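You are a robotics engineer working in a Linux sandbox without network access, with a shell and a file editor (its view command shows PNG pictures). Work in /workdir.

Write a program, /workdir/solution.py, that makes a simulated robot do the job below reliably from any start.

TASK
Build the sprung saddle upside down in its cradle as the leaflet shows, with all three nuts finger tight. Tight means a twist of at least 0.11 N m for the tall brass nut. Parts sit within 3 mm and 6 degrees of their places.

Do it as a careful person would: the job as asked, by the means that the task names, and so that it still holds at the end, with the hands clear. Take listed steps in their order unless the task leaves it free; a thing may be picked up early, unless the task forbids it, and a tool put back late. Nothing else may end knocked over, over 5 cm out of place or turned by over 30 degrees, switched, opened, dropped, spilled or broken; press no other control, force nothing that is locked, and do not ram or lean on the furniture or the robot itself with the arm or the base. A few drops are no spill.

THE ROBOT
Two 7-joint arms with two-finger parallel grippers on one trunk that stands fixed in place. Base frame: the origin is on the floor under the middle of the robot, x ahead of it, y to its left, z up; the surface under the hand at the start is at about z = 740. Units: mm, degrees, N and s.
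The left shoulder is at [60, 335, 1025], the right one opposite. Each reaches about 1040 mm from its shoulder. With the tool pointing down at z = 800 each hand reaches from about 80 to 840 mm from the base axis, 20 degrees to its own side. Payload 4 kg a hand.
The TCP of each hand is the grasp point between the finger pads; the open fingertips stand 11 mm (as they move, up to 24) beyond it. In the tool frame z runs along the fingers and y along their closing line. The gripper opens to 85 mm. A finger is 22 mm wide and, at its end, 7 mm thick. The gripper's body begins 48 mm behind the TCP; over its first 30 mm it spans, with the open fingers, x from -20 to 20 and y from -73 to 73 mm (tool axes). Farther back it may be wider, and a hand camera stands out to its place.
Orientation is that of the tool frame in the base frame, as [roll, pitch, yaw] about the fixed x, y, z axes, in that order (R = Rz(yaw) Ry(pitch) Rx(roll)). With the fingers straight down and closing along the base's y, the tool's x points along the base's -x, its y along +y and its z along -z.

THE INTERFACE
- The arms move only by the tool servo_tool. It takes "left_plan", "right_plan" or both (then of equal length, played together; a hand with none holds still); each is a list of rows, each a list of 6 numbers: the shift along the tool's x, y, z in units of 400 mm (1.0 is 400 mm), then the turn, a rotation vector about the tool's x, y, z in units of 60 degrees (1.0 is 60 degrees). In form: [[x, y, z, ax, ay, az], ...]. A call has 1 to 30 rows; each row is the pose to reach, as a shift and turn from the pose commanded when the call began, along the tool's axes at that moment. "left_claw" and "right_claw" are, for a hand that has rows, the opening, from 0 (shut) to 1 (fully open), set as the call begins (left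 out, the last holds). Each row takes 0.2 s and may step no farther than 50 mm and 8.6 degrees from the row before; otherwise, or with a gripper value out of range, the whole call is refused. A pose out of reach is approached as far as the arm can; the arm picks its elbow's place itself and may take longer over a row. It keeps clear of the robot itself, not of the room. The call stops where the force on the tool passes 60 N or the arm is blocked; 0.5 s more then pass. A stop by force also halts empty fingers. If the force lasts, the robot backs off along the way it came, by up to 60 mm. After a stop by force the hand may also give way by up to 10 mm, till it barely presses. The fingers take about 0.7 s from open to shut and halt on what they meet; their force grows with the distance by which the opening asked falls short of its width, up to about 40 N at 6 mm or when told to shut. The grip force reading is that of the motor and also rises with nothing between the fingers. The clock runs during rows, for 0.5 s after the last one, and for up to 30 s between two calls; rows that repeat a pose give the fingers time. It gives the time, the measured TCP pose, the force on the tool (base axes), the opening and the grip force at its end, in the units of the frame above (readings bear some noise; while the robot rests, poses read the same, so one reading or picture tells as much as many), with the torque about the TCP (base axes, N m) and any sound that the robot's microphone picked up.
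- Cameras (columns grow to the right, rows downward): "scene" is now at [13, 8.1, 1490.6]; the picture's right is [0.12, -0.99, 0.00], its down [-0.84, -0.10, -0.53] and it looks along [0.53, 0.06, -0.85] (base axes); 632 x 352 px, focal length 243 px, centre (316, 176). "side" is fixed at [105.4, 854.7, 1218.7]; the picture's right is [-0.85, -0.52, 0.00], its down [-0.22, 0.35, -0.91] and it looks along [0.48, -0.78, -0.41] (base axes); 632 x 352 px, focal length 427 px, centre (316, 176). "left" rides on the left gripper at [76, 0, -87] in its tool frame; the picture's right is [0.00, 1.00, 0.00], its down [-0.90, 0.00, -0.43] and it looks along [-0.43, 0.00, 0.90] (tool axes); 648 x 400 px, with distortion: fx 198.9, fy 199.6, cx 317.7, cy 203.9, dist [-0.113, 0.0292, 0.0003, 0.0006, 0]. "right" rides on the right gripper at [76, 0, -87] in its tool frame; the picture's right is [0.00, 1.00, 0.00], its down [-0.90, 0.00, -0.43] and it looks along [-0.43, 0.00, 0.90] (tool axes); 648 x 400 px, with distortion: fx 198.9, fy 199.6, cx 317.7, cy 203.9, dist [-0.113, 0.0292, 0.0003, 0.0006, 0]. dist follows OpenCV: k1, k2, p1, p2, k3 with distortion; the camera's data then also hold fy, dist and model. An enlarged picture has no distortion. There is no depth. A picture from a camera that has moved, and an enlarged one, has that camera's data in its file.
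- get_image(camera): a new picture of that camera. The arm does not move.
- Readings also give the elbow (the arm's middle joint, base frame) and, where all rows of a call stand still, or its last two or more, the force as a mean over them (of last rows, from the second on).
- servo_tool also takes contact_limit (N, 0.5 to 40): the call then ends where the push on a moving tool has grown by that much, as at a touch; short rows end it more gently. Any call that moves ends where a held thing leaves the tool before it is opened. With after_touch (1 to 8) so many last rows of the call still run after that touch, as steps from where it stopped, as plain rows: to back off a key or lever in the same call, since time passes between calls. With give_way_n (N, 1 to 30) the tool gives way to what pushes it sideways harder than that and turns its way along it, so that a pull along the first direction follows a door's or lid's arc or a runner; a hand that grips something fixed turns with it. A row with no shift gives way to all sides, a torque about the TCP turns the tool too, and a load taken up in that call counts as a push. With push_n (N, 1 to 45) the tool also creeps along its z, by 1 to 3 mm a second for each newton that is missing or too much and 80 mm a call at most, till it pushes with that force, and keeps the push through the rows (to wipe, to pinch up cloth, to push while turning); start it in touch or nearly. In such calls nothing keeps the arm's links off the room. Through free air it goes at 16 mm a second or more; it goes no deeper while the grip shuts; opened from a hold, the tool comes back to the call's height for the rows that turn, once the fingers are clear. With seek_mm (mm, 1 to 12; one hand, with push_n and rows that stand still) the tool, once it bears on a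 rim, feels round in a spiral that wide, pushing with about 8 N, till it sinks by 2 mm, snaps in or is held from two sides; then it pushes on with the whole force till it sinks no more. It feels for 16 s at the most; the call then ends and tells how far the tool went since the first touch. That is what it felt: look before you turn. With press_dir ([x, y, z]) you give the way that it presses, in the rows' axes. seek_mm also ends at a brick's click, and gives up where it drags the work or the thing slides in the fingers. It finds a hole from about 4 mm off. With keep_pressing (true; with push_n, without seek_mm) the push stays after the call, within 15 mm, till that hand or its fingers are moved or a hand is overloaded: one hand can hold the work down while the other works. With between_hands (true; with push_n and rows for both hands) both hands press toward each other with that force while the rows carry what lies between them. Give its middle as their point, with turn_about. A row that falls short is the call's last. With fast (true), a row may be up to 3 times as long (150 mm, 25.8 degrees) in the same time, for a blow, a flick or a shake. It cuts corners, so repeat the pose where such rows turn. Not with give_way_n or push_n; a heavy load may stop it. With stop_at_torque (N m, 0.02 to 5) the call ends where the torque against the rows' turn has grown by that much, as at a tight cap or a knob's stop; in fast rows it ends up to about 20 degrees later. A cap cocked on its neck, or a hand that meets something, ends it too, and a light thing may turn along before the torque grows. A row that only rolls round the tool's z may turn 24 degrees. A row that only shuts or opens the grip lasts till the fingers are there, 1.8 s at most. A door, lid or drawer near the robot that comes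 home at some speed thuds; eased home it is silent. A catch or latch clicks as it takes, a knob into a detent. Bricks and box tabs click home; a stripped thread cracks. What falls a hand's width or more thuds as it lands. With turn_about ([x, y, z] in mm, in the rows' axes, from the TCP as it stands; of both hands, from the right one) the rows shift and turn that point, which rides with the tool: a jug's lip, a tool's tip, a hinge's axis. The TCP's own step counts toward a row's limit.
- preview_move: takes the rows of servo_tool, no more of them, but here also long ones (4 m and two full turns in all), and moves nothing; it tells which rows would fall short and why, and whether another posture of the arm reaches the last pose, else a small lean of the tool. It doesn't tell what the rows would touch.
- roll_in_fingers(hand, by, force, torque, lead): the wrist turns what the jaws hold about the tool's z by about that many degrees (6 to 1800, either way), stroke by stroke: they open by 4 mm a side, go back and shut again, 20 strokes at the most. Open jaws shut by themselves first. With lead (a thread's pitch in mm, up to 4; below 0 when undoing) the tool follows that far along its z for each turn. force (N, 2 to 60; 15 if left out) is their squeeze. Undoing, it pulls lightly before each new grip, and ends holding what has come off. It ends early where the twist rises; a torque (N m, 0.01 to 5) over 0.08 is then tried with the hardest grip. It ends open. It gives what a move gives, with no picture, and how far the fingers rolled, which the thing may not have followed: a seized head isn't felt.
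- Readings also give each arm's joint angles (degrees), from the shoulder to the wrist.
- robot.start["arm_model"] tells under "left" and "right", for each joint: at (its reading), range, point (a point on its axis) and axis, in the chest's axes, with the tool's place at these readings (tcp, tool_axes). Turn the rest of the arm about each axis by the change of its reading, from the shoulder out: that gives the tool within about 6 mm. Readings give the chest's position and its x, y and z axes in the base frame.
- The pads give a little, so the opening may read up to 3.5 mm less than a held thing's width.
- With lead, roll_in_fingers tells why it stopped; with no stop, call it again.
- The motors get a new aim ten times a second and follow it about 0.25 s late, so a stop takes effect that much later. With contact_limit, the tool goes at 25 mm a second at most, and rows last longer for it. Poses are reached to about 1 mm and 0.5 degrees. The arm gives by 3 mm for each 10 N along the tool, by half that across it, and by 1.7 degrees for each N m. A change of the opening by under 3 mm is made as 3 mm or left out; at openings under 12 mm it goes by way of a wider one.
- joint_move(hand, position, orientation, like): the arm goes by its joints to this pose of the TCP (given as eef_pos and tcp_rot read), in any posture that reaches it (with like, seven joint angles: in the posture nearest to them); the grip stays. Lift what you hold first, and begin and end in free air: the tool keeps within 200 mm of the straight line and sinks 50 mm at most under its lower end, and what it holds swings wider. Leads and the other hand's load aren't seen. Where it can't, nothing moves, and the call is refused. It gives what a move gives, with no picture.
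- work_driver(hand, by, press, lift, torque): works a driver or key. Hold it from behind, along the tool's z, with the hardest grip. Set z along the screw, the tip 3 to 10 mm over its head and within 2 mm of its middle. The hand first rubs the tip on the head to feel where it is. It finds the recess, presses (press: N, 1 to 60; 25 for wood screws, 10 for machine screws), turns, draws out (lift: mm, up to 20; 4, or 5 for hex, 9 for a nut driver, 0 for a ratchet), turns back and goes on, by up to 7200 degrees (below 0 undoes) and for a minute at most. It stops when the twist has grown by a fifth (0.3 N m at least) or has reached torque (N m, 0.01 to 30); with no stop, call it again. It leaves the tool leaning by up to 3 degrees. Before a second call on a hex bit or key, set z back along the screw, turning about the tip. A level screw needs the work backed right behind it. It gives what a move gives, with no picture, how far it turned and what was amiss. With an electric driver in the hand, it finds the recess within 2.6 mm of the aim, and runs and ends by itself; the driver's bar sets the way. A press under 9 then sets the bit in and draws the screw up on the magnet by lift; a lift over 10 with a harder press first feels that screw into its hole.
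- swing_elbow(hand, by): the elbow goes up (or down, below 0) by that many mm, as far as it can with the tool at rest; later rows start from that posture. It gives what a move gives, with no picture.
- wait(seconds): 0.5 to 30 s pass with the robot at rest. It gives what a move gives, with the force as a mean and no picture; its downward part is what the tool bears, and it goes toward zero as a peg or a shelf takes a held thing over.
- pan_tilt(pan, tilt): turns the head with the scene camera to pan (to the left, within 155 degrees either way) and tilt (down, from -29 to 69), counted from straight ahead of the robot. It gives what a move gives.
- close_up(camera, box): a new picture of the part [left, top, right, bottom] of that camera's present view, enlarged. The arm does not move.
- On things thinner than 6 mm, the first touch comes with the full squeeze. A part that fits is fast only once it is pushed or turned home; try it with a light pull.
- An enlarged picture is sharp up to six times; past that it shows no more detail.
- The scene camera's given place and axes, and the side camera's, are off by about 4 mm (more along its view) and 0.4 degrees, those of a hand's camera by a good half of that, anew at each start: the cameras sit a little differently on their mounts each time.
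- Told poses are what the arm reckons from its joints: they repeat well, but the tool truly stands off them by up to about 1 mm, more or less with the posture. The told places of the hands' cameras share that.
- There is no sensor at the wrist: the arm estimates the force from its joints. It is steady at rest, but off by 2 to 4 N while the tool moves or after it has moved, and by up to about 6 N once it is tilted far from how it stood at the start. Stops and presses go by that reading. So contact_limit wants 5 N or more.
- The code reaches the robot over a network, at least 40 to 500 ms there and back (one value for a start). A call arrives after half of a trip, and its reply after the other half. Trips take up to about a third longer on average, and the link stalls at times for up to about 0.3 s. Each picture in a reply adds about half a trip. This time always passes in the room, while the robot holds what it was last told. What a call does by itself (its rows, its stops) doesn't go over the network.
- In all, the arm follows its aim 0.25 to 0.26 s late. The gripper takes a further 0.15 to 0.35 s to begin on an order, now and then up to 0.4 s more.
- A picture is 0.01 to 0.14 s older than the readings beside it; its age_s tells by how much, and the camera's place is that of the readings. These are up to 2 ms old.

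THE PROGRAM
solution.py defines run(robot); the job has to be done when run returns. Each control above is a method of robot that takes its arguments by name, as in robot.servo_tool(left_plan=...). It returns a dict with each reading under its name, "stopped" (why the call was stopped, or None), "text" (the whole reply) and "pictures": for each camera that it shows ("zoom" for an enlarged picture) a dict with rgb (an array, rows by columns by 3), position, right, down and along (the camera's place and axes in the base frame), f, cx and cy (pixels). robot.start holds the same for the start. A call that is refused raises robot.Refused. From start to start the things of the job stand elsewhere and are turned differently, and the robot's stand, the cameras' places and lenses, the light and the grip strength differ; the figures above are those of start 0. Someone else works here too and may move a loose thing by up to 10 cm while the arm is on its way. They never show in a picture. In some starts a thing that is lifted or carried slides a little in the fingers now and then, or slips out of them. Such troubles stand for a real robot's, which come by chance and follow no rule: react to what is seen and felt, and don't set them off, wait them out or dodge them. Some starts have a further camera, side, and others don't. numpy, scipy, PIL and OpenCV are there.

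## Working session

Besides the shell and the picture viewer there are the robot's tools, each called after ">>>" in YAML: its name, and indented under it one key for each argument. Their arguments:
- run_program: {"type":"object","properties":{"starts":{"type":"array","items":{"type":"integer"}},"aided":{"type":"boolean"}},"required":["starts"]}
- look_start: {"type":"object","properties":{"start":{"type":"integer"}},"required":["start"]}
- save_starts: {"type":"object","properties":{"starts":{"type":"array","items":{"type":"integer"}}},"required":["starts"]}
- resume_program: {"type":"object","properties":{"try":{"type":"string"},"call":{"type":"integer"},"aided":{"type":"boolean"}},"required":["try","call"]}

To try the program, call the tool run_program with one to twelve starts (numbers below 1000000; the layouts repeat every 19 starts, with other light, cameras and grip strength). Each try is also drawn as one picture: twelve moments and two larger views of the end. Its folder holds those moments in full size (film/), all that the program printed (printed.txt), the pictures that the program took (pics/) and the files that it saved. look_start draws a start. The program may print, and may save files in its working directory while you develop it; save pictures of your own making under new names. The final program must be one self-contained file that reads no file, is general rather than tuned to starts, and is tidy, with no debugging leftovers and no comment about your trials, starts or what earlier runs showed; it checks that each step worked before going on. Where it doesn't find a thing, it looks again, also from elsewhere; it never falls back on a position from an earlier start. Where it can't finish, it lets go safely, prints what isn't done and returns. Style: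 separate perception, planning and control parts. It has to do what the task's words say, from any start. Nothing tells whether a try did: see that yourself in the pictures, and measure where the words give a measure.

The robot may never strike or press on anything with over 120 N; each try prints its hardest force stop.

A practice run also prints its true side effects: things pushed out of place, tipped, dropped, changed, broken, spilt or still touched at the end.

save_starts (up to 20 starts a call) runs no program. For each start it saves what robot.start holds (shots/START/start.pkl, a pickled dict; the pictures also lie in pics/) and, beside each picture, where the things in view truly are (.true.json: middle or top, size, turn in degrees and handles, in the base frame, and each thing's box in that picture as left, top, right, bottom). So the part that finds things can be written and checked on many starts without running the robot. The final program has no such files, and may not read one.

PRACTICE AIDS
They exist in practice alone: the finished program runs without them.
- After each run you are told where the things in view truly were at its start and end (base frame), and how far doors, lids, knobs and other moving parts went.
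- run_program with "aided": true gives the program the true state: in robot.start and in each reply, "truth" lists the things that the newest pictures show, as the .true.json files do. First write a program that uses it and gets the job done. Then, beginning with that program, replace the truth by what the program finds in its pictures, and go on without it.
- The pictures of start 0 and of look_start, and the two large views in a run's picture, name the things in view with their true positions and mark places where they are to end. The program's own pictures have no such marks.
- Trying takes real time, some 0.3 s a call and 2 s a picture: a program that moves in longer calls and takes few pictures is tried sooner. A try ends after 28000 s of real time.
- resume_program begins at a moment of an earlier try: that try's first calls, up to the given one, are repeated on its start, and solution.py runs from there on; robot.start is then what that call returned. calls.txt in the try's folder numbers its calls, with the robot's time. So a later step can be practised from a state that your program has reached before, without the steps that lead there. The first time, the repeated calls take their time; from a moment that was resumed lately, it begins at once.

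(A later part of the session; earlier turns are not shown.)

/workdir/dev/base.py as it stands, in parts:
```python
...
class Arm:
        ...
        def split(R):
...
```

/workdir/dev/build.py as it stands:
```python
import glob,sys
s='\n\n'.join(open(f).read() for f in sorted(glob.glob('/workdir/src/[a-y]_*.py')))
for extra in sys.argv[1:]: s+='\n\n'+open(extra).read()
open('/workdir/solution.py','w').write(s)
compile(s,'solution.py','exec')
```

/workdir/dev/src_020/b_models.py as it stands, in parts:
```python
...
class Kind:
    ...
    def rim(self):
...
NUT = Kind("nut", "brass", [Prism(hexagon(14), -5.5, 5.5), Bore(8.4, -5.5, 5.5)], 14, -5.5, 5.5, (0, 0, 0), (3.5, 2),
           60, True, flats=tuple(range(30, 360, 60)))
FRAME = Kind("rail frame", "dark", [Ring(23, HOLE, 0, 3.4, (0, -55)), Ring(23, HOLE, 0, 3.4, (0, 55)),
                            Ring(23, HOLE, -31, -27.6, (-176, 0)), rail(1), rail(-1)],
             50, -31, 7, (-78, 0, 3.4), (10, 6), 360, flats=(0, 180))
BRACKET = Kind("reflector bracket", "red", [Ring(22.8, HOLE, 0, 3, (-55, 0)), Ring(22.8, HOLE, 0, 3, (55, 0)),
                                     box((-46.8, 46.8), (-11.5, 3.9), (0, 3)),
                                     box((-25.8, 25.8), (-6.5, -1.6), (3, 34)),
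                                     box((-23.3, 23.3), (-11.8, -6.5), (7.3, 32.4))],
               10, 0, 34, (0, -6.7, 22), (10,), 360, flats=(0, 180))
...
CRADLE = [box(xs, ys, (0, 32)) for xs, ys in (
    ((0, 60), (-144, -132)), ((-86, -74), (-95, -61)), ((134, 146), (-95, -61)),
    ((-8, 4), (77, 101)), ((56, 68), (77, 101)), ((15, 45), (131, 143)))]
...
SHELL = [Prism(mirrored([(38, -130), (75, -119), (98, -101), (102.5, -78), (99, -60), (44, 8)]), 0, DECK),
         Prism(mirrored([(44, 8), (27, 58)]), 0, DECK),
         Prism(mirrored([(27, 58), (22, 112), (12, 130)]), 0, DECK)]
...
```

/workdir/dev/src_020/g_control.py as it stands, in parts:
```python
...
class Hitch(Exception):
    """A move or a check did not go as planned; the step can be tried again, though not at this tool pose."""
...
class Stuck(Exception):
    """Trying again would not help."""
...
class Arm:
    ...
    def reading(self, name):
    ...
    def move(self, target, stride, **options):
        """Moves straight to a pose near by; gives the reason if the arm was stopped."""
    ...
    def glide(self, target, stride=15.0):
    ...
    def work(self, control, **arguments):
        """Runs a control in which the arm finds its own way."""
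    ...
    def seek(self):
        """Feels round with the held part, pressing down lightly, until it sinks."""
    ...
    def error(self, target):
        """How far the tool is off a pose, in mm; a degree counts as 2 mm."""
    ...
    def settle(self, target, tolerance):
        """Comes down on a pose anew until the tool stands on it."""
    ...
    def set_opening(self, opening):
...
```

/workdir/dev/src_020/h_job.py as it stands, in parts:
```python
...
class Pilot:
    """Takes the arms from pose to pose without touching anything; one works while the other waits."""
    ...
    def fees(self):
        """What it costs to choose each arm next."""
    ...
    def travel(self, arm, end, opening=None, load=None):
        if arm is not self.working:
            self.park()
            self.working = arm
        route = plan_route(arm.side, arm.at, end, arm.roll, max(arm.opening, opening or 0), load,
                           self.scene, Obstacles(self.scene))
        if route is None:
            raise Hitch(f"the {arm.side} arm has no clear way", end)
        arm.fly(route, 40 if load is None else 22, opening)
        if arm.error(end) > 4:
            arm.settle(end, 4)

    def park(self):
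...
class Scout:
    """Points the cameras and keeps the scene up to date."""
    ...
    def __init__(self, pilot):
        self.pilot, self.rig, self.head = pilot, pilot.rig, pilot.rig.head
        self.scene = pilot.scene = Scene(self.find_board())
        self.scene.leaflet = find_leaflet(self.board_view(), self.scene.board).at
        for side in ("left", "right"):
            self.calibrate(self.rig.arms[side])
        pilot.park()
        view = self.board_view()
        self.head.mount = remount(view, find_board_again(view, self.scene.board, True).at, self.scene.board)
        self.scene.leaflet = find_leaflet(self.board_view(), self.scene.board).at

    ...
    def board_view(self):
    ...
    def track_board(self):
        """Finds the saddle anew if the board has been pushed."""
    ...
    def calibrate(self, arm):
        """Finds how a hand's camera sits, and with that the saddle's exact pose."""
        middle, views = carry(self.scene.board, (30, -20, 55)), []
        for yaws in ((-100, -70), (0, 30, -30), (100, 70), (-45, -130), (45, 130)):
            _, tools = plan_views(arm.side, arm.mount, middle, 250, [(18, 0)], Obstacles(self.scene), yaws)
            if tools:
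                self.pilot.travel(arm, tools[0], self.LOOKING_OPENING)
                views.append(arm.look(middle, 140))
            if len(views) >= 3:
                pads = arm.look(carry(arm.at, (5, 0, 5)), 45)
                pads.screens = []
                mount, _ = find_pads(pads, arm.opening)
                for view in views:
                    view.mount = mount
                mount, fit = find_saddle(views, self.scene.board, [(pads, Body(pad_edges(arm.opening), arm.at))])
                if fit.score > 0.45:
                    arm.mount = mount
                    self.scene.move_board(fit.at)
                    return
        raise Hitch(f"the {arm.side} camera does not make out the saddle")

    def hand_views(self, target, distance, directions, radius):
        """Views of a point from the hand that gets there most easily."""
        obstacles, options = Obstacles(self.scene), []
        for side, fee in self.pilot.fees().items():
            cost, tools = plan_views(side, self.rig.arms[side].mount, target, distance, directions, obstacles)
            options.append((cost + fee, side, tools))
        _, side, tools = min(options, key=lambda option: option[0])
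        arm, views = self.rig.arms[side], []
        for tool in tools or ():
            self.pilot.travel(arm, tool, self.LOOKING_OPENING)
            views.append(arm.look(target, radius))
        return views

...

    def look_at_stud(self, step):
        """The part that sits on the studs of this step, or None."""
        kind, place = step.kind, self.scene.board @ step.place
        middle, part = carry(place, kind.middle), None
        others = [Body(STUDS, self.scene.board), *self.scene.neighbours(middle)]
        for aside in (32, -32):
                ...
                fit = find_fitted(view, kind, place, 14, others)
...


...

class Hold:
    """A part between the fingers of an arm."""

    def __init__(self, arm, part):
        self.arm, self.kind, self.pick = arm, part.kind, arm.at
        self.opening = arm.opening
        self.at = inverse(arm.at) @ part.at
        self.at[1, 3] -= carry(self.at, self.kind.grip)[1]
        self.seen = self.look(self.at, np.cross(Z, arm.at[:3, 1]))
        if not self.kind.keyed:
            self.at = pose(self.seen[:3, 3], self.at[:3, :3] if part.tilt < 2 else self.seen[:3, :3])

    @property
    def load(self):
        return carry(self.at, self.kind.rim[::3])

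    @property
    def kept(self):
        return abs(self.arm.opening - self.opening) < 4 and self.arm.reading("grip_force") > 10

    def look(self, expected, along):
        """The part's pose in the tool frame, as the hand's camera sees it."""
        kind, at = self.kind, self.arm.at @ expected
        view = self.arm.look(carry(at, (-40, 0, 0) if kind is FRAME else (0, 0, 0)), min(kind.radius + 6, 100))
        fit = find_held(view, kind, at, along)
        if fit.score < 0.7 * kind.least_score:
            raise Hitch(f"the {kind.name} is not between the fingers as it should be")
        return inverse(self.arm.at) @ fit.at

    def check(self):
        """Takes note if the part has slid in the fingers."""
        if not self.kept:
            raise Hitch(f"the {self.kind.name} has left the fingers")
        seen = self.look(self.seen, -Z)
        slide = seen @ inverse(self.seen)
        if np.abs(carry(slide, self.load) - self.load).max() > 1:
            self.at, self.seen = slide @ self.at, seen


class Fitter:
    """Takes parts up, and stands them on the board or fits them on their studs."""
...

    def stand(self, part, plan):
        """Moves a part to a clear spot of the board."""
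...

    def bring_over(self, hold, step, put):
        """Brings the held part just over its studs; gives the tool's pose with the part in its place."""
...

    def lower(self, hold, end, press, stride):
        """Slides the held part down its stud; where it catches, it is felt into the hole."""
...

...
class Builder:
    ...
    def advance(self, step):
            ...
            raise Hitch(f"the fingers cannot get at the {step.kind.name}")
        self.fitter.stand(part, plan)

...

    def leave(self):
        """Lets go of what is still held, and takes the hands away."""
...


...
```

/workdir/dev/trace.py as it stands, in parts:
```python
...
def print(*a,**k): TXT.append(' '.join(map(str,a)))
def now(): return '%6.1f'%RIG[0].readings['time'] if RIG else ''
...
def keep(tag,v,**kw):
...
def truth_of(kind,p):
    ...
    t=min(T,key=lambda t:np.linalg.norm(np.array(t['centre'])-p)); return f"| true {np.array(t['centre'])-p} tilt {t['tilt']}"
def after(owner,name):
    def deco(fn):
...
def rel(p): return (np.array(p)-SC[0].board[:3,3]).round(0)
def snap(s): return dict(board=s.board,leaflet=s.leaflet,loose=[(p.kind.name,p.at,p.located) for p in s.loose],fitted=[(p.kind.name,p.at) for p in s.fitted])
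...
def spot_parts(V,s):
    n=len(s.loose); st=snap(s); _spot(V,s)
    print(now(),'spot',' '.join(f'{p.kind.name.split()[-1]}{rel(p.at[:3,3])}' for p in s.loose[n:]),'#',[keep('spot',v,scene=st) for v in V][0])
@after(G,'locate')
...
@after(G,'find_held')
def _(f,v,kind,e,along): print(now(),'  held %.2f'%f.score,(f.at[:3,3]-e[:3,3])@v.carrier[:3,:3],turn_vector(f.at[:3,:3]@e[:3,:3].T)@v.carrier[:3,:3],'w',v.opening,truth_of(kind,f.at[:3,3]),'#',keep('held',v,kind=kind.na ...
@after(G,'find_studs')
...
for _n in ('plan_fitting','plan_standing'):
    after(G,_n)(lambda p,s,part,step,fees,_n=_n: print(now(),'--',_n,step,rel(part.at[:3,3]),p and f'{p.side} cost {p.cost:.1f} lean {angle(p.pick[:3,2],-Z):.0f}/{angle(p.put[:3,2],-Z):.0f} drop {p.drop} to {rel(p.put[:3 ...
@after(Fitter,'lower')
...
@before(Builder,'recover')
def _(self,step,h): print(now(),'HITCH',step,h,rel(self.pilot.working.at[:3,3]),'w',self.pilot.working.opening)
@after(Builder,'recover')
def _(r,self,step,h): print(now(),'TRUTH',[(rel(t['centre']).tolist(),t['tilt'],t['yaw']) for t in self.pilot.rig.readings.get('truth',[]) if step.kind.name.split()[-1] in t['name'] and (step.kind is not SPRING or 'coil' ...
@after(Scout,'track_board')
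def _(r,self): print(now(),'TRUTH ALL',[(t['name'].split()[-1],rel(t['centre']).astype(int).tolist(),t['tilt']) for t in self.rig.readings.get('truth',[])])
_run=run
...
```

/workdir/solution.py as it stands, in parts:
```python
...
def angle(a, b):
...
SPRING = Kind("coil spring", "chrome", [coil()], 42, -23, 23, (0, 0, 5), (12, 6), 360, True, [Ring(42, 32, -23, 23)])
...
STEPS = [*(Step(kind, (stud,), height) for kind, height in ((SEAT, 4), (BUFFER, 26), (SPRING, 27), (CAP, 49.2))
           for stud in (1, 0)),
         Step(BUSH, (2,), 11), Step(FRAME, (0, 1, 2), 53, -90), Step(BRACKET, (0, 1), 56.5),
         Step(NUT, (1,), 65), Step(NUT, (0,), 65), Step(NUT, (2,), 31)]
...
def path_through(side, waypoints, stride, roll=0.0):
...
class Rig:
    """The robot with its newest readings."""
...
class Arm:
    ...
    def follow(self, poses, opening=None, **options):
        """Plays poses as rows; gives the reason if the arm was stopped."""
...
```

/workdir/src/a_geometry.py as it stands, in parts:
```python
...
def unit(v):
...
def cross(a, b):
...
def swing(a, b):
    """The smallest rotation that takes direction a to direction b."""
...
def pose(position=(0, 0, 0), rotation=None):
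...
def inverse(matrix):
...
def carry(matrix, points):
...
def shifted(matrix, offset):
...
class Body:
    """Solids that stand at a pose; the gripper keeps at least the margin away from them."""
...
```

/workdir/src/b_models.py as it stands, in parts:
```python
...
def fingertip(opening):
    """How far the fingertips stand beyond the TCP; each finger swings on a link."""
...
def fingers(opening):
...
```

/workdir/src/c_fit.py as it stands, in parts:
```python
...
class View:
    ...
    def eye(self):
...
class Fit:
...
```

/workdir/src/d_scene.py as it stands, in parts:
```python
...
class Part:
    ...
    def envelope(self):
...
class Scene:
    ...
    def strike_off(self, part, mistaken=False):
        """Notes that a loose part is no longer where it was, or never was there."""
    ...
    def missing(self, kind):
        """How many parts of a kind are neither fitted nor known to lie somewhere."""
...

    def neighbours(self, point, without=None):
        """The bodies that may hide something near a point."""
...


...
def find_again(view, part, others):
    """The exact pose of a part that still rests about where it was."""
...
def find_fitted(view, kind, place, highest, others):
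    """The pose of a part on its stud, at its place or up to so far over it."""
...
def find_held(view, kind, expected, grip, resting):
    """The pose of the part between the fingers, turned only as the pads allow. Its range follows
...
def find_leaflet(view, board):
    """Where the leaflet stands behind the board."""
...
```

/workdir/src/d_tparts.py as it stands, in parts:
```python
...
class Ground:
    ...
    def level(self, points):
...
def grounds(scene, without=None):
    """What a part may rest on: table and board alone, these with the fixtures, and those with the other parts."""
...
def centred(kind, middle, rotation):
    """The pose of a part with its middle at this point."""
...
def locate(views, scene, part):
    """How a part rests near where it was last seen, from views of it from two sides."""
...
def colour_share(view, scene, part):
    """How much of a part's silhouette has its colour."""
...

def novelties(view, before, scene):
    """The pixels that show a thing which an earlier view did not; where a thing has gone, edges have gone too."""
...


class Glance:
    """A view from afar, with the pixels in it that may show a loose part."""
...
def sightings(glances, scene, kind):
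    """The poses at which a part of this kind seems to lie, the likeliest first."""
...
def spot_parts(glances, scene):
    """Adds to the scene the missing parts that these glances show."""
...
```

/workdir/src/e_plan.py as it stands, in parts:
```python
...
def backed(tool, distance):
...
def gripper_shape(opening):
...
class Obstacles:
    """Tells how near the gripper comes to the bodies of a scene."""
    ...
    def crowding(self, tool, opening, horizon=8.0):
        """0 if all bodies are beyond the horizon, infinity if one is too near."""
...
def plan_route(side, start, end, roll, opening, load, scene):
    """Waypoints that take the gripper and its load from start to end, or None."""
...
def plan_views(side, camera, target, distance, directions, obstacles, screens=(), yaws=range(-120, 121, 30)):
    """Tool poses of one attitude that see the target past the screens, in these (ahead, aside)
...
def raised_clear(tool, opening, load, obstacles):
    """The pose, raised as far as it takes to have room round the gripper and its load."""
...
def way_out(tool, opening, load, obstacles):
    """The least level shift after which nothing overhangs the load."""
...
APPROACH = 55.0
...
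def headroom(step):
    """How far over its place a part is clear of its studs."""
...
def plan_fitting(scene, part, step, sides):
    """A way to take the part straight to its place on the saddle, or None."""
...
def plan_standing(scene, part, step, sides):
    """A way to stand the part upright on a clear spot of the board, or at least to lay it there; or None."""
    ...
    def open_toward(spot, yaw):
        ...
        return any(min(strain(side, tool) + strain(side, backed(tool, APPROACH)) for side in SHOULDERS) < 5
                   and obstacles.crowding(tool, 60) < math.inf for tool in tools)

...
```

```bash
cd /workdir; python3 - <<'E'
def sub(p,a,b):
    s=open(p).read(); assert a in s,(p,a); open(p,'w').write(s.replace(a,b))
sub('src/e_plan.py',"and obstacles.crowding(tool, 60) < math.inf for tool in tools)","and all(obstacles.crowding(backed(tool, back), 60) < math.inf for back in (0, 25, APPROACH))\n                   for tool in tools)")
p='src/h_job.py'
sub(p,'''        route = plan_route(arm.side, arm.at, end, arm.roll, max(arm.opening, opening or 0), load,
                           self.scene, Obstacles(self.scene))''','''        route = plan_route(arm.side, arm.at, end, arm.roll, max(arm.opening, opening or 0), load, self.scene)''')
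sub(p,'''        self.scene.leaflet = find_leaflet(self.board_view(), self.scene.board).at

    def find_board(self):''','''        self.scene.leaflet = find_leaflet(self.board_view(), self.scene.board).at
        self.first_views = []
        spot_parts(self.survey(), self.scene)

    def find_board(self):''')
sub(p,"Obstacles(self.scene), yaws)","Obstacles(self.scene), yaws=yaws)")
s=open(p).read()
a=s.index('    def hand_views('); b=s.index('    def look_at_stud(')
s=s[:a]+'''    def hand_views(self, target, distance, directions, radius, screens=()):
        """Views of a point from the hand that gets there most easily."""
        obstacles, options = Obstacles(self.scene), []
        for side, fee in self.pilot.fees().items():
            cost, tools = plan_views(side, self.rig.arms[side].mount, target, distance, directions, obstacles, screens)
            options.append((cost + fee, side, tools))
        _, side, tools = min(options, key=lambda option: option[0])
        arm, views = self.rig.arms[side], []
        for tool in tools or ():
            self.pilot.travel(arm, tool, self.LOOKING_OPENING)
            views.append(arm.look(target, radius))
        return views

    def survey(self):
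        """Glances at the whole table with the head."""
        self.pilot.park()
        hands = [Body(gripper_shape(round(arm.opening))[0], arm.at) for arm in self.rig.arms.values()]
        tiles = itertools.product((-80, 170), (-555, -185, 185, 555))
        views = [self.head.look(carry(self.scene.board, (x, y, 10)), 125) for x, y in tiles]
        glances = [Glance(view, self.scene, hands, first) for view, first in itertools.zip_longest(views, self.first_views)]
        self.first_views = self.first_views or views
        return glances

    def inspect(self, part):
        """Looks at a part from near by, and tells whether it is there; if not, it is struck off."""
        kind, scene = part.kind, self.scene
        screens = [Body(SHELL + CRADLE, scene.board), *scene.neighbours(part.middle, without=part)]
        views = self.hand_views(part.middle, 215 + kind.radius, [(25, 22), (5, -22)], kind.radius + 35, screens)
        fit = locate(views, scene, part) if views else Fit(part.at, 0.0)
        found = Part(kind, fit.at)
        part.located = fit.score > kind.least_score and has_colour(views, scene, found) and scene.has_room(found, part)
        if part.located:
            part.at = fit.at
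        else:
            scene.strike_off(part, mistaken=True)
        return part.located

    def search(self, kind, near):
        """Looks for a missing part: with the head, then with the hands outward from a point."""
        def follow_up(poses):
            for at in poses:
                self.scene.loose.append(Part(kind, at))
                if self.inspect(self.scene.loose[-1]):
                    return True
            return False

        scene = self.scene
        likely = [fit.at for fit in sightings(self.survey(), scene, kind)]
        underneath = centred(kind, (*near[:2], grounds(scene)[1].level(near) + 10), np.eye(3))
        if follow_up([*likely[:3], underneath, *likely[3:6]]):
            return
        spots = [carry(scene.board, (x, y, 20)) for x in (-90, 70, 230) for y in range(-560, 561, 160)]
        for spot in sorted(spots, key=lambda spot: np.linalg.norm(spot - near)):
            with contextlib.suppress(Hitch):
                glances = [Glance(view, scene, view.screens) for view in self.hand_views(spot, 300, [(12, 0)], 125)]
                if follow_up(fit.at for fit in sightings(glances, scene, kind)[:2] if fit.score > 0.1):
                    return

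'''+s[b:]
a=s.index('class Hold:'); b=s.index('    def bring_over(')
s=s[:a]+'''class Hold:
    """A part between the fingers of an arm; its poses are in the tool frame."""

    def __init__(self, arm, part, grip):
        self.arm, self.kind, self.grip = arm, part.kind, grip
        self.pick, self.opening = arm.at, arm.opening
        self.at = inverse(arm.at) @ part.at
        self.at[1, 3] -= carry(self.at, grip.point)[1]
        view = self.look()
        resting = self.find(view, self.at, resting=True)
        if not self.kind.keyed:
            self.at = pose(resting[:3, 3], self.at[:3, :3] if part.tilt < 2 else resting[:3, :3])
        self.seen = self.find(view, resting, resting=False)

    @property
    def load(self):
        return carry(self.at, self.kind.rim[::3])

    @property
    def kept(self):
        return abs(self.arm.opening - self.opening) < 4 and self.arm.reading("grip_force") > 10

    def look(self):
        middle = carry(self.arm.at @ self.at, (-40, 0, 0) if self.kind is FRAME else (0, 0, 0))
        return self.arm.look(middle, min(self.kind.radius + 6, 100))

    def find(self, view, expected, resting):
        fit = find_held(view, self.kind, view.carrier @ expected, self.grip, resting)
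        if fit.score < 0.6 * self.kind.least_score:
            raise Hitch(f"the {self.kind.name} is not between the fingers as it should be")
        return inverse(view.carrier) @ fit.at

    def check(self):
        """Takes note if the part has slid in the fingers."""
        if not self.kept:
            raise Hitch(f"the {self.kind.name} has left the fingers")
        seen = self.find(self.look(), self.seen, resting=False)
        slide = seen @ inverse(self.seen)
        sight = unit(self.load - self.arm.mount[:3, 3])
        if np.linalg.norm(np.cross(carry(slide, self.load) - self.load, sight), axis=1).max() > 0.7 + self.kind.radius / 100:
            self.at, self.seen = slide @ self.at, seen


class Fitter:
    """Takes parts up, and stands them on the board or fits them on their studs."""

    def __init__(self, pilot):
        self.pilot, self.rig, self.scene = pilot, pilot.rig, pilot.scene
        self.hold = None

    def reach(self, part, plan):
        """Brings the open fingers round a part."""
        arm, kind = self.rig.arms[plan.side], part.kind
        self.pilot.travel(arm, backed(plan.pick, APPROACH), plan.opening)
        fit = find_again(arm.look(part.middle, kind.radius + 8), part, self.scene.neighbours(part.middle, without=part))
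        part.located = False
        if fit.score < kind.least_score:
            raise Hitch(f"the {kind.name} is no longer where it was", plan.pick)
        if plan.grip.spins or part.tilt > 2:
            pick = fit.at @ inverse(part.at) @ plan.pick
        else:
            pick = shifted(plan.pick, fit.at[:3, 3] - part.at[:3, 3])
        part.at = fit.at
        arm.glide(backed(pick, 22))
        arm.settle(backed(pick, 22), 0.9)
        if arm.move(pick, 5, contact_limit=10) and arm.error(pick) > 2:
            raise Hitch(f"the fingers met something on their way to the {kind.name}", pick)
        return arm

    def take(self, part, plan):
        arm = self.reach(part, plan)
        arm.set_opening(0)
        closed = -4 < arm.opening - plan.grip.width < 3
        self.scene.strike_off(part, mistaken=not closed)
        if not closed:
            raise Hitch(f"the fingers did not close on the {part.kind.name}", plan.pick)
        self.hold = hold = Hold(arm, part, plan.grip)
        obstacles = Obstacles(self.scene)
        aside = np.zeros(3) if part.perch else way_out(arm.aim, hold.opening, hold.load, obstacles)
        free = shifted(arm.aim, aside + 3 * Z)
        for stage in [free] * bool(aside.any()) + [raised_clear(shifted(free, 27 * Z), hold.opening, hold.load, obstacles)]:
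            if arm.move(stage, 6, contact_limit=18):
                raise Hitch(f"the {part.kind.name} does not come up with the hand", plan.pick if hold.kept else None)
        return hold

    def let_go(self, rise):
        arm, width = self.hold.arm, self.hold.grip.width
        self.hold = None
        arm.set_opening(width + 10)
        arm.glide(backed(arm.aim, 25))
        arm.glide(shifted(arm.aim, rise * Z))

    def stand(self, part, step, plan):
        """Moves a part to a clear spot of the board."""
        hold = self.take(part, plan)
        self.pilot.travel(hold.arm, shifted(plan.put, 30 * Z), load=hold.load)
        hold.check()
        lowest = carry(plan.put, hold.load)[:, 2].min()
        hold.arm.move(shifted(plan.put, Z * max(0, self.scene.board[2, 3] - lowest)), 5, contact_limit=8)
        self.scene.loose.append(Part(part.kind, hold.arm.at @ hold.at))
        self.let_go(30)

'''+s[b:]
a=s.index('    def lower(')
s=s[:a]+'''    def lower(self, hold, end, press, stride, slack):
        """Slides the held part down its stud, to within the slack of the end; where it catches, it is felt into the hole."""
        arm = hold.arm
        for attempt in range(4):
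            arm.move(shifted(end, -press * Z), stride, contact_limit=10)
            if not hold.kept:
                raise Hitch(f"the {hold.kind.name} has left the fingers")
            if arm.at[2, 3] < end[2, 3] + (slack if attempt else 1.7):
                return
            arm.seek()
            end = shifted(end, (arm.at[:3, 3] - end[:3, 3]) * (1, 1, 0))
        raise Hitch(f"the {hold.kind.name} does not go down its stud")

    def fit(self, part, step, plan):
        if step.kind is NUT and part.perch:
            arm = self.reach(part, plan)
            self.scene.strike_off(part)
            self.screw(arm, step)
            return
        hold = self.take(part, plan)
        rise = 2 if step.kind is NUT else headroom(step)
        put = self.bring_over(hold, step, shifted(plan.put, Z * (rise - plan.drop)))
        if step.kind is NUT:
            self.lower(hold, shifted(put, Z * (headroom(step) - 2.5)), 1.5, 1, 1.7)
            self.hold = None
            self.screw(hold.arm, step)
        else:
            self.lower(hold, shifted(put, Z * plan.drop), 0 if plan.drop else 2, 4, 6)
            self.let_go(headroom(step))

    def screw(self, arm, step):
        """Runs down the nut that sits on a stud, until two rolls in a row end at the tightening torque."""
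        place = self.scene.board @ step.place
        others = self.scene.neighbours(place[:3, 3])
        lowest = place[2, 3] - 0.5 + fingertip(NUT.width)
        turns, tight = 2.0, 0
        for _ in range(9):
            reply = arm.work("roll_in_fingers", hand=arm.side, by=360 * turns, lead=THREAD_PITCH, torque=TIGHTENING_TORQUE)
            tight = tight + 1 if "twist" in (reply["stopped"] or "") or "too hard" in (reply["stopped"] or "") else 0
            fit = find_fitted(arm.look(place[:3, 3] + 3 * Z, 22), NUT, place, 11, others)
            if fit.score < NUT.least_score or tight == 2:
                break
            turns = float(np.clip((fit.at[2, 3] - place[2, 3]) / THREAD_PITCH + 1.5, 1.5, 2.5))
            arm.glide(pose((*place[:2, 3], lowest + turns * THREAD_PITCH), swing(arm.at[:3, 2], -Z) @ arm.at[:3, :3]))
        arm.glide(shifted(arm.aim, 45 * Z))
        if tight < 2:
            raise Hitch("the nut does not get tight")

    def back_off(self):
        """Frees the working hand; a part that it still holds goes back to where it was taken."""
        arm, hold = self.pilot.working, self.hold
        if hold and hold.kept:
            if arm.error(hold.pick) > 25:
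                arm.move(raised_clear(arm.at, hold.opening, hold.load, Obstacles(self.scene)), 6, contact_limit=18)
                self.pilot.travel(arm, raised_clear(hold.pick, hold.opening, hold.load, Obstacles(self.scene)), load=hold.load)
            arm.move(hold.pick, 5, contact_limit=8)
            self.let_go(30)
        else:
            self.hold = None
            arm.set_opening(max(arm.opening + 8, hold.opening + 8 if hold else 0))
            arm.move(backed(arm.aim, 40), 15)


# ======================================================================================
# The job: step by step through the leaflet
# ======================================================================================

THREAD_PITCH, TIGHTENING_TORQUE = 1.25, 0.2


class Builder:
    """Works through the steps, and takes stock anew whenever one goes wrong."""

    MOST_TRIES = 30

    def __init__(self, pilot, todo):
        self.pilot, self.todo = pilot, todo
        self.scout = Scout(pilot)
        self.scene, self.fitter = pilot.scene, Fitter(pilot)
        self.last_seen = self.scene.board[:3, 3]

    def build(self):
        tries, trouble = collections.Counter(), None
        while self.todo:
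            step = self.todo[0]
            tries[step] += 1
            if tries[step] > self.MOST_TRIES:
                raise Stuck(f"the {step} has failed too often")
            try:
                trouble = self.recover(step, trouble) if trouble else self.advance(step)
            except Hitch as hitch:
                print(f"{step}: {hitch}")
                trouble = hitch

    def advance(self, step):
        """Fits a part of the step's kind, or first does what is needed to get at one."""
        scene = self.scene
        if scene.missing(step.kind):
            self.scout.search(step.kind, self.last_seen)
        parts = sorted(scene.parts(step.kind), key=lambda part: (not part.perch, -round(part.middle[2] / 5)))
        if not parts:
            raise Stuck(f"no {step.kind.name} is to be found")
        near = [other for other in scene.loose if other not in parts and any(scene.near(other, part) for part in parts)]
        if not all(part.located or self.scout.inspect(part) for part in parts + near):
            return
        for part in parts:
            if plan := plan_fitting(scene, part, part.perch or step, self.pilot.fees()):
                return self.fit(part, part.perch or step, plan)
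        for part in parts + near:
            if not (part.perch and part.kind is NUT) and (plan := plan_standing(scene, part, step, self.pilot.fees())):
                return self.fitter.stand(part, step, plan)
        scene.shunned.clear()
        for part in parts:
            part.located = False
        raise Hitch(f"the fingers cannot get at the {step.kind.name}")

    def fit(self, part, step, plan):
        self.fitter.fit(part, step, plan)
        seen = self.scout.look_at_stud(step)
        if not seen or seen.perch:
            raise Hitch(f"the {step.kind.name} is not seen in its place")
        self.tick_off(step)

    def tick_off(self, step):
        self.todo.remove(step)
        self.scene.fitted.append(Part(step.kind, self.scene.board @ step.place, located=True))
        self.scene.shunned.clear()

    def recover(self, step, hitch):
        """Frees the hand, and looks whether the board has moved and whether a missing part sits on its stud."""
        scene = self.scene
        if hitch.tool is not None:
            scene.shunned.append(hitch.tool)
        self.fitter.back_off()
        self.last_seen = self.pilot.working.at[:3, 3]
        for part in [part for part in scene.loose if part.perch]:
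            scene.strike_off(part)
        self.scout.track_board()
        for other in [other for other in self.todo if other.kind is step.kind]:
            distance = np.linalg.norm((scene.board @ other.place)[:2, 3] - self.last_seen[:2])
            part = self.scout.look_at_stud(other) if scene.missing(step.kind) and distance < 110 + step.kind.radius else None
            if part and (part.perch or part.kind is NUT):
                scene.loose.append(Part(part.kind, part.at, located=True, perch=other))
            elif part:
                self.tick_off(other)

'''+s[s.index('    def leave(self):'):]
open(p,'w').write(s)
sub('src/d_scene.py','''    def neighbours(self''','''    @staticmethod
    def near(a, b):
        """Whether one part may be in the way of the fingers that take the other."""
        return min(a.envelope.distance(b.middle[None])[0], b.envelope.distance(a.middle[None])[0]) < 65

    def has_room(self, part, without=None):
        """Whether no other known part is at the place of this one."""
        return all(np.linalg.norm(other.middle - part.middle) > 0.2 * min(part.kind.radius, other.kind.radius)
                   for other in self.loose + self.fitted if other is not without and other.located)

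    def neighbours(self''')
sub('src/d_tparts.py','''def novelties(''','''def has_colour(views, scene, part):
    """Whether a part shows its colour in any view; the reflector may be turned away."""
    return part.kind is BRACKET or max(colour_share(view, scene, part) for view in views) > 0.2


def novelties(''')
E
grep -n "colour_share" -r dev/*.py | head -5; grep -h "locate coil" runs/02*/trace.txt | cut -c1-170 | head -30
```

```text
dev/t18.py:14:        line+=f" | near {f.score:.2f} err {(p.middle-c).round(1)} tilt {p.tilt:.0f} col {[round(float(colour_share(v,sc,p)),2) for v in V]} {time.time()-t1:.0f}s"
dev/trace.py:60:def _(f,V,s,part,reach): print(now(),'  locate',part.kind.name,'%.2f'%f.score,rel(f.at[:3,3]),'moved',f.at[:3,3]-part.at[:3,3],'tilt %.0f'%angle(f.at[:3,2],Z),'colour',[round(float(colour_share(v,s,Body(part.kind.hull or part.kind.solids,f.at),part.kind.colour)),2) for v in V],truth_of(part.kind,f.at[:3,3]),'#',[keep('locate',v,kind=part.kind.name,at=f.at,guess=part.at,scene=snap(s)) for v in V][0])
 257.9   locate coil spring 0.47 [ -73. -285.   23.] moved [ 3.08 -1.54 -0.1 ] tilt 0 colour [0.81, 0.75] | true [ 0.39 -0.13 -0.46] tilt 0 # 53
 294.2   locate coil spring 0.43 [ 163. -377.   19.] moved [ 1.5  -1.43 -3.93] tilt 20 colour [0.53, 0.52] | true [0.82 0.71 0.36] tilt 20 # 60
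 321.2   locate coil spring 0.48 [ 110. -370.   23.] moved [-0.04  0.05 -0.05] tilt 0 colour [0.71, 0.64] | true [ 0.06 -0.25 -0.36] tilt 0 # 65
 225.8   locate coil spring 0.40 [ 170. -384.   18.] moved [-12.02   6.03   3.72] tilt 14 colour [0.54, 0.39] | true [-0.11  0.07  0.77] tilt 15 # 44
 253.9   locate coil spring 0.38 [ 111. -370.   23.] moved [ 0.   -0.73  0.1 ] tilt 0 colour [0.62, 0.52] | true [-1.06 -0.08 -0.48] tilt 0 # 49
 293.7   locate coil spring 0.34 [-155. -402.   19.] moved [-2.63 -0.27 -0.51] tilt 21 colour [0.38, 0.45] | true [0.24 1.1  0.5 ] tilt 21 # 56
 324.8   locate coil spring 0.40 [ -20. -371.   23.] moved [ 1.52 -0.89  0.25] tilt 0 colour [0.67, 0.58] | true [-0.54  0.6  -0.56] tilt 0 # 61
 214.7   locate coil spring 0.37 [-137. -141.   23.] moved [0.02 0.11 0.11] tilt 0 colour [0.64, 0.69] | true [ 1.1  -0.14 -0.07] tilt 0 # 44
 234.2   locate coil spring 0.37 [ -50. -172.   24.] moved [-1.23  2.98  1.13] tilt 15 colour [0.66, 0.62] | true [ 1.82 -2.54 -1.1 ] tilt 0 # 56
 240.3   locate coil spring 0.41 [ -99. -213.   23.] moved [0.05 2.17 0.07] tilt 0 colour [0.59, 0.53] | true [ 0.8  -0.82 -0.04] tilt 0 # 58
 208.1   locate coil spring 0.42 [  88. -466.   14.] moved [-0.79  1.58 -0.05] tilt 0 colour [0.59, 0.51] | true [-0.59 -0.32 -0.79] tilt 0 # 44
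 251.3   locate coil spring 0.44 [-172. -117.   14.] moved [-0.72  0.02  0.05] tilt 0 colour [0.72, 0.65] | true [ 0.69 -0.21 -0.89] tilt 0 # 51
 238.5   locate coil spring 0.43 [  27. -429.   16.] moved [-1.53  4.55  2.41] tilt 16 colour [0.58, 0.37] | true [-0.33 -0.19  1.83] tilt 15 # 60
 269.2   locate coil spring 0.39 [ -98. -441.   14.] moved [ 1.42 -0.02 -0.04] tilt 0 colour [0.55, 0.54] | true [ 0.28 -0.13 -0.72] tilt 0 # 65
 307.5   locate coil spring 0.48 [ -65. -334.   23.] moved [-0.14  0.01  0.05] tilt 0 colour [0.68, 0.7] | true [ 0.69  0.26 -0.74] tilt 0 # 72
 230.2   locate coil spring 0.38 [  26. -453.   12.] moved [ 7.44 -1.25 -0.36] tilt 90 colour [0.41, 0.38] | true [-0.86 -0.07 -1.08] tilt 90 # 46
 271.5   locate coil spring 0.44 [  65. -372.   23.] moved [-0.96 -1.51  0.19] tilt 0 colour [0.69, 0.58] | true [ 0.81  0.37 -0.35] tilt 180 # 51
 327.8   locate coil spring 0.04 [237. 588.  12.] moved [-13.03 -16.26  -0.01] tilt 90 colour [0.0, 0.0] | true [-151.87 -666.55   54.56] tilt 180 # 66
 347.5   locate coil spring 0.40 [-168. -197.   18.] moved [ 1.53  0.24 -4.95] tilt 14 colour [0.67, 0.6] | true [-0.49  0.52  0.5 ] tilt 16 # 76
 382.7   locate coil spring 0.41 [-109. -223.   23.] moved [ 0.84 -0.82  0.13] tilt 0 colour [0.71, 0.67] | true [-0.82  0.21 -0.45] tilt 0 # 81
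 407.2   locate coil spring 0.40 [ -84. -288.   23.] moved [ 1.46 -0.07  0.03] tilt 0 colour [0.69, 0.69] | true [-0.14  0.1  -0.48] tilt 0 # 93
 243.1   locate coil spring 0.41 [ 170. -470.   14.] moved [ 0.63  1.48 -0.06] tilt 0 colour [0.45, 0.48] | true [-0.45  0.01 -0.16] tilt 0 # 44
 287.2   locate coil spring 0.37 [-166. -330.   20.] moved [ 4.37 -0.02 -2.54] tilt 16 colour [0.53, 0.68] | true [-0.03  0.06 -1.68] tilt 18 # 51
 318.7   locate coil spring 0.40 [-110. -370.   23.] moved [-0.03  0.08 -0.12] tilt 0 colour [0.72, 0.66] | true [ 0.85  0.22 -0.2 ] tilt 0 # 56
```

```bash
cd /workdir; python3 - <<'E'
def sub(p,a,b):
    s=open(p).read(); assert a in s,(p,a); open(p,'w').write(s.replace(a,b))
p='src/h_job.py'
sub(p,'''is not between the fingers as it should be")''','''is not between the fingers as it should be", self.pick)''')
sub(p,'''        """Frees the working hand; a part that it still holds goes back to where it was taken."""
        arm, hold = self.pilot.working, self.hold
        if hold and hold.kept:
            if arm.error(hold.pick) > 25:
                arm.move(raised_clear(arm.at, hold.opening, hold.load, Obstacles(self.scene)), 6, contact_limit=18)
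                self.pilot.travel(arm, raised_clear(hold.pick, hold.opening, hold.load, Obstacles(self.scene)), load=hold.load)
            arm.move(hold.pick, 5, contact_limit=8)
            self.let_go(30)
''','''        """Frees the working hand; a part that it still holds is set down, if possible where it was taken."""
        arm, hold = self.pilot.working, self.hold
        if hold and hold.kept and arm.error(hold.pick) > 25:
            here, there = (raised_clear(tool, hold.opening, hold.load, Obstacles(self.scene)) for tool in (arm.at, hold.pick))
            if not arm.move(here, 6, contact_limit=18):
                with contextlib.suppress(Hitch):
                    self.pilot.travel(arm, there, load=hold.load)
        if hold and hold.kept:
            arm.move(shifted(arm.aim, Z * (hold.pick[2, 3] - arm.aim[2, 3])), 5, contact_limit=8)
            self.let_go(30)
''')
sub(p,"self.last_seen = self.scene.board[:3, 3]","self.last_seen = carry(self.scene.board, (0, -300, 0))")
sub(p,'''        scene = self.scene
        if scene.missing(step.kind):
            self.scout.search(step.kind, self.last_seen)
        parts =''','''        scene = self.scene
        if scene.missing(step.kind):
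            self.find_missing(step.kind)
        if step not in self.todo:
            return
        parts =''')
s=open(p).read(); a=s.index('    def recover(')
s=s[:a]+'''    def find_missing(self, kind):
        """Looks for a part on the studs near which it was last seen, then on the table, then on the other studs."""
        def far(step):
            return np.linalg.norm((scene.board @ step.place)[:2, 3] - self.last_seen[:2]) > 65 + kind.radius

        def look_at(steps):
            for step in steps:
                part = self.scout.look_at_stud(step) if scene.missing(kind) else None
                if part and (part.perch or kind is NUT):
                    scene.loose.append(Part(kind, part.at, located=True, perch=step))
                elif part:
                    self.tick_off(step)

        scene = self.scene
        bare = [step for step in self.todo if step.kind is kind and all(part.perch is not step for part in scene.loose)]
        look_at(itertools.filterfalse(far, bare))
        if scene.missing(kind):
            self.scout.search(kind, self.last_seen)
        look_at(filter(far, bare))

    def recover(self, hitch):
        """Frees the hand, and looks whether the board is still where it was."""
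        scene = self.scene
        if hitch.tool is not None:
            scene.shunned.append(hitch.tool)
        self.fitter.back_off()
        self.last_seen = self.pilot.working.at[:3, 3]
        for part in [part for part in scene.loose if part.perch]:
            scene.strike_off(part)
            self.last_seen = part.middle
        self.scout.track_board()

'''+s[s.index('    def leave(self):'):]
s=s.replace("self.recover(step, trouble)","self.recover(trouble)").replace("self.fitter.stand(part, step, plan)","self.fitter.stand(part, plan)").replace("def stand(self, part, step, plan)","def stand(self, part, plan)")
open(p,'w').write(s)

p='dev/trace.py'
sub(p,"[keep('spot',v,scene=st) for v in V][0])","[keep('spot',v.view,scene=st) for v in V][0])\n@after(G,'sightings')\ndef _(R,V,s,kind):\n    if len(s.rests)<6 or s.mistaken: print(now(),'sightings',kind.name,[(round(f.score,2),rel(carry(f.at,kind.middle)).tolist()) for f in R[:4]],truths(kind),'#',[keep('sight',v.view,scene=snap(s),kind_=kind.name) for v in V][:1])")
sub(p,"def after(owner,name):","def truths(kind): return [(rel(t['centre']).tolist(),t['tilt']) for t in RIG[0].readings.get('truth',[]) if kind.name.split()[-1] in t['name'] and (kind is not SPRING or 'coil' in t['name'])]\ndef after(owner,name):")
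s=open(p).read().split('\n')
for i,l in enumerate(s):
    if l.startswith("def _(f,V,s,part,reach)"):
        s[i]="def _(f,V,s,part): m=carry(f.at,part.kind.middle); print(now(),'  locate',part.kind.name,'%.2f'%f.score,rel(m),'moved',m-part.middle,'tilt %.0f'%angle(f.at[:3,2],Z),'colour',[round(float(colour_share(v,s,Part(part.kind,f.at))),2) for v in V],truth_of(part.kind,m),'#',[keep('locate',v,kind=part.kind.name,at=f.at,guess=part.at,scene=snap(s)) for v in V][0])"
    if l.startswith("def _(f,v,kind,e,along)"):
        s[i]=l.replace("e,along)","e,grip,resting)").replace("'  held %.2f'%f.score","'  held %.2f'%f.score,int(resting)").replace("truth_of(kind,f.at[:3,3])","truth_of(kind,carry(f.at,kind.middle))")
    if l.startswith("def _(self,step,h)"): s[i]=l.replace("self,step,h","self,h").replace("'HITCH',step,","'HITCH',self.todo[0],")
    if l.startswith("def _(r,self,step,h)"): s[i]="def _(r,self,h): print(now(),'TRUTH',truths(self.todo[0].kind))"
    if "{p.side} cost" in l: s[i]=l.replace("{p.side} cost","{p.side} g{part.kind.grips.index(p.grip)} cost").replace("_n,step,rel(part.at[:3,3])","_n,step,part.kind.name,rel(part.at[:3,3])")
s='\n'.join(s)
s=s.replace("@after(Scout,'track_board')\n"+s.split("@after(Scout,'track_board')\n")[1].split('\n')[0]+'\n','')
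open(p,'w').write(s)
E
cat > dev/x_drop.py <<'E'
# ---- dev only: lets go of parts on purpose, to practise the recovery
_travel=Pilot.travel; DROP={}
def _dropping(self,arm,end,opening=None,load=None):
    hold=DROP['b'].fitter.hold if 'b' in DROP else None; rng=DROP['rng']
    if load is not None and hold and DROP['n'][hold.kind]<DROP['most'](hold.kind) and rng.random()<DROP['p']:
        DROP['n'][hold.kind]+=1
        route=plan_route(arm.side,arm.at,end,arm.roll,arm.opening,load,self.scene)
        if route:
            poses=path_through(arm.side,[arm.aim,*route],22,arm.roll); n=int(rng.integers(0,len(poses)))
            if not arm.follow(poses[:n]): arm.follow((poses[n:]+poses[-1:]*3)[:3],hold.opening+12); arm.set_opening(hold.opening+12)
            raise Hitch('LET GO on purpose')
    return _travel(self,arm,end,opening,load)
Pilot.travel=_dropping
def dev_run(robot):
    rng=np.random.default_rng(int(abs(robot.start['left_eef_pos'][0]*1000+robot.start['right_eef_pos'][1]*77))%100000+SEED)
    DROP.update(rng=rng,n=collections.Counter(),p=P_DROP,most=lambda kind:1 if kind in KINDS else 0)
    todo=list(STEPS[:UPTO]); b=DROP['b']=Builder(Pilot(Rig(robot)),todo); b.MOST_TRIES=14
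    try: b.build()
    except Stuck as e: print('STUCK',e)
    b.leave(); print('left',len(todo),[str(s) for s in todo[:1]])
E
cd dev; echo "SEED=0;P_DROP=.7;UPTO=11;KINDS=(SEAT,CAP,BUFFER,SPRING,BUSH,FRAME,BRACKET)" > cfg.py; python3 build.py trace.py cfg.py x_drop.py; python3 -m pyflakes ../solution.py 2>&1 | head
```

```text
python3.13: No module named pyflakes
```

>>> run_program:
  starts: [120,121]
  aided: true

```text
start 120: the program ran to its end; ended at 971 s after 502 calls; force stops 0; side effects: none; picture: runs/022_start120/film.png
truly, at the start (base frame, mm): black spring seat middle [575.0, -215.0, 765.0], turned -90.0 degrees; orange buffer middle [529.0, -472.0, 758.0], turned -173.0 degrees; chrome coil spring middle [645.0, -388.0, 768.0], turned -165.0 degrees; silver spring cap middle [575.0, -290.0, 764.0], turned -90.0 degrees; black spring seat middle [505.0, -215.0, 765.0], turned -90.0 degrees; orange buffer middle [373.0, 13.0, 767.0], turned -163.0 degrees; chrome coil spring middle [320.0, -406.0, 769.0], turned -82.0 degrees; silver spring cap middle [505.0, -290.0, 764.0], turned -90.0 degrees; white nose bush middle [422.0, -467.0, 751.0], turned -131.0 degrees; black rail frame middle [450.0, 240.0, 780.0], turned 0.0 degrees; red reflector bracket middle [455.0, 380.0, 778.0], turned -90.0 degrees; tall brass nut middle [307.0, -191.0, 747.0], turned -86.0 degrees; tall brass nut middle [352.0, -323.0, 754.0], turned 45.0 degrees; tall brass nut middle [426.0, -177.0, 754.0], turned 96.0 degrees; brown saddle top middle [505.0, -5.0, 803.0], turned -90.0 degrees; saddle leaflet middle [780.0, 23.0, 873.0], turned -86.0 degrees
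truly, at the end (base frame, mm): black spring seat middle [560.0, -83.0, 793.0], turned -106.0 degrees; orange buffer middle [450.0, -83.0, 815.0], turned -128.0 degrees; chrome coil spring middle [450.0, -83.0, 816.0], turned 136.0 degrees; silver spring cap middle [560.0, -83.0, 838.0], turned -60.0 degrees; black spring seat middle [450.0, -83.0, 793.0], turned -159.0 degrees; orange buffer middle [560.0, -83.0, 815.0], turned -177.0 degrees; chrome coil spring middle [560.0, -82.0, 816.0], turned -90.0 degrees; silver spring cap middle [450.0, -83.0, 838.0], turned 45.0 degrees; white nose bush middle [504.0, 93.0, 800.0], turned -44.0 degrees; black rail frame middle [505.0, 5.0, 830.0], turned -90.0 degrees; red reflector bracket middle [506.0, -84.0, 863.0], turned -90.0 degrees; tall brass nut middle [307.0, -191.0, 747.0], turned -86.0 degrees; tall brass nut middle [352.0, -323.0, 754.0], turned 45.0 degrees; tall brass nut middle [426.0, -177.0, 754.0], turned 96.0 degrees
left 0 []  970.5 END real 856

start 121: the program ran to its end; ended at 748 s after 432 calls; force stops 0; side effects: none; picture: runs/022_start121/film.png
truly, at the start (base frame, mm): black spring seat middle [575.0, -165.0, 765.0], turned -90.0 degrees; orange buffer middle [300.0, 77.0, 751.0], turned -95.0 degrees; chrome coil spring middle [311.0, -81.0, 769.0], turned -144.0 degrees; silver spring cap middle [575.0, -240.0, 764.0], turned -90.0 degrees; black spring seat middle [505.0, -165.0, 765.0], turned -90.0 degrees; orange buffer middle [416.0, -352.0, 767.0], turned -85.0 degrees; chrome coil spring middle [555.0, -303.0, 772.0], turned -100.0 degrees; silver spring cap middle [505.0, -240.0, 764.0], turned -90.0 degrees; white nose bush middle [662.0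, -401.0, 751.0], turned -172.0 degrees; black rail frame middle [450.0, 290.0, 780.0], turned 0.0 degrees; red reflector bracket middle [455.0, 430.0, 778.0], turned -90.0 degrees; tall brass nut middle [615.0, -310.0, 754.0], turned 160.0 degrees; tall brass nut middle [297.0, -187.0, 745.0], turned 53.0 degrees; tall brass nut middle [433.0, -423.0, 745.0], turned -137.0 degrees; brown saddle top middle [505.0, 45.0, 803.0], turned -90.0 degrees; saddle job board middle [475.0, 45.0, 768.0], turned -90.0 degrees
truly, at the end (base frame, mm): black spring seat middle [450.0, -33.0, 793.0], turned 88.0 degrees; orange buffer middle [449.0, -33.0, 815.0], turned -121.0 degrees; chrome coil spring middle [185.0, -79.0, 66.0], turned -162.0 degrees; silver spring cap middle [575.0, -240.0, 764.0], turned -90.0 degrees; black spring seat middle [560.0, -33.0, 793.0], turned -109.0 degrees; orange buffer middle [560.0, -33.0, 815.0], turned 139.0 degrees; chrome coil spring middle [560.0, -33.0, 816.0], turned -105.0 degrees; silver spring cap middle [505.0, -240.0, 764.0], turned -90.0 degrees; white nose bush middle [662.0, -401.0, 751.0], turned -172.0 degrees; black rail frame middle [450.0, 290.0, 780.0], turned 0.0 degrees; red reflector bracket middle [455.0, 430.0, 778.0], turned -90.0 degrees; tall brass nut middle [615.0, -310.0, 754.0], turned 160.0 degrees; tall brass nut middle [297.0, -187.0, 745.0], turned 53.0 degrees; tall brass nut middle [433.0, -423.0, 745.0], turned -137.0 degrees
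left 6 ['coil spring on the near rear stud']  747.7 END real 671
```

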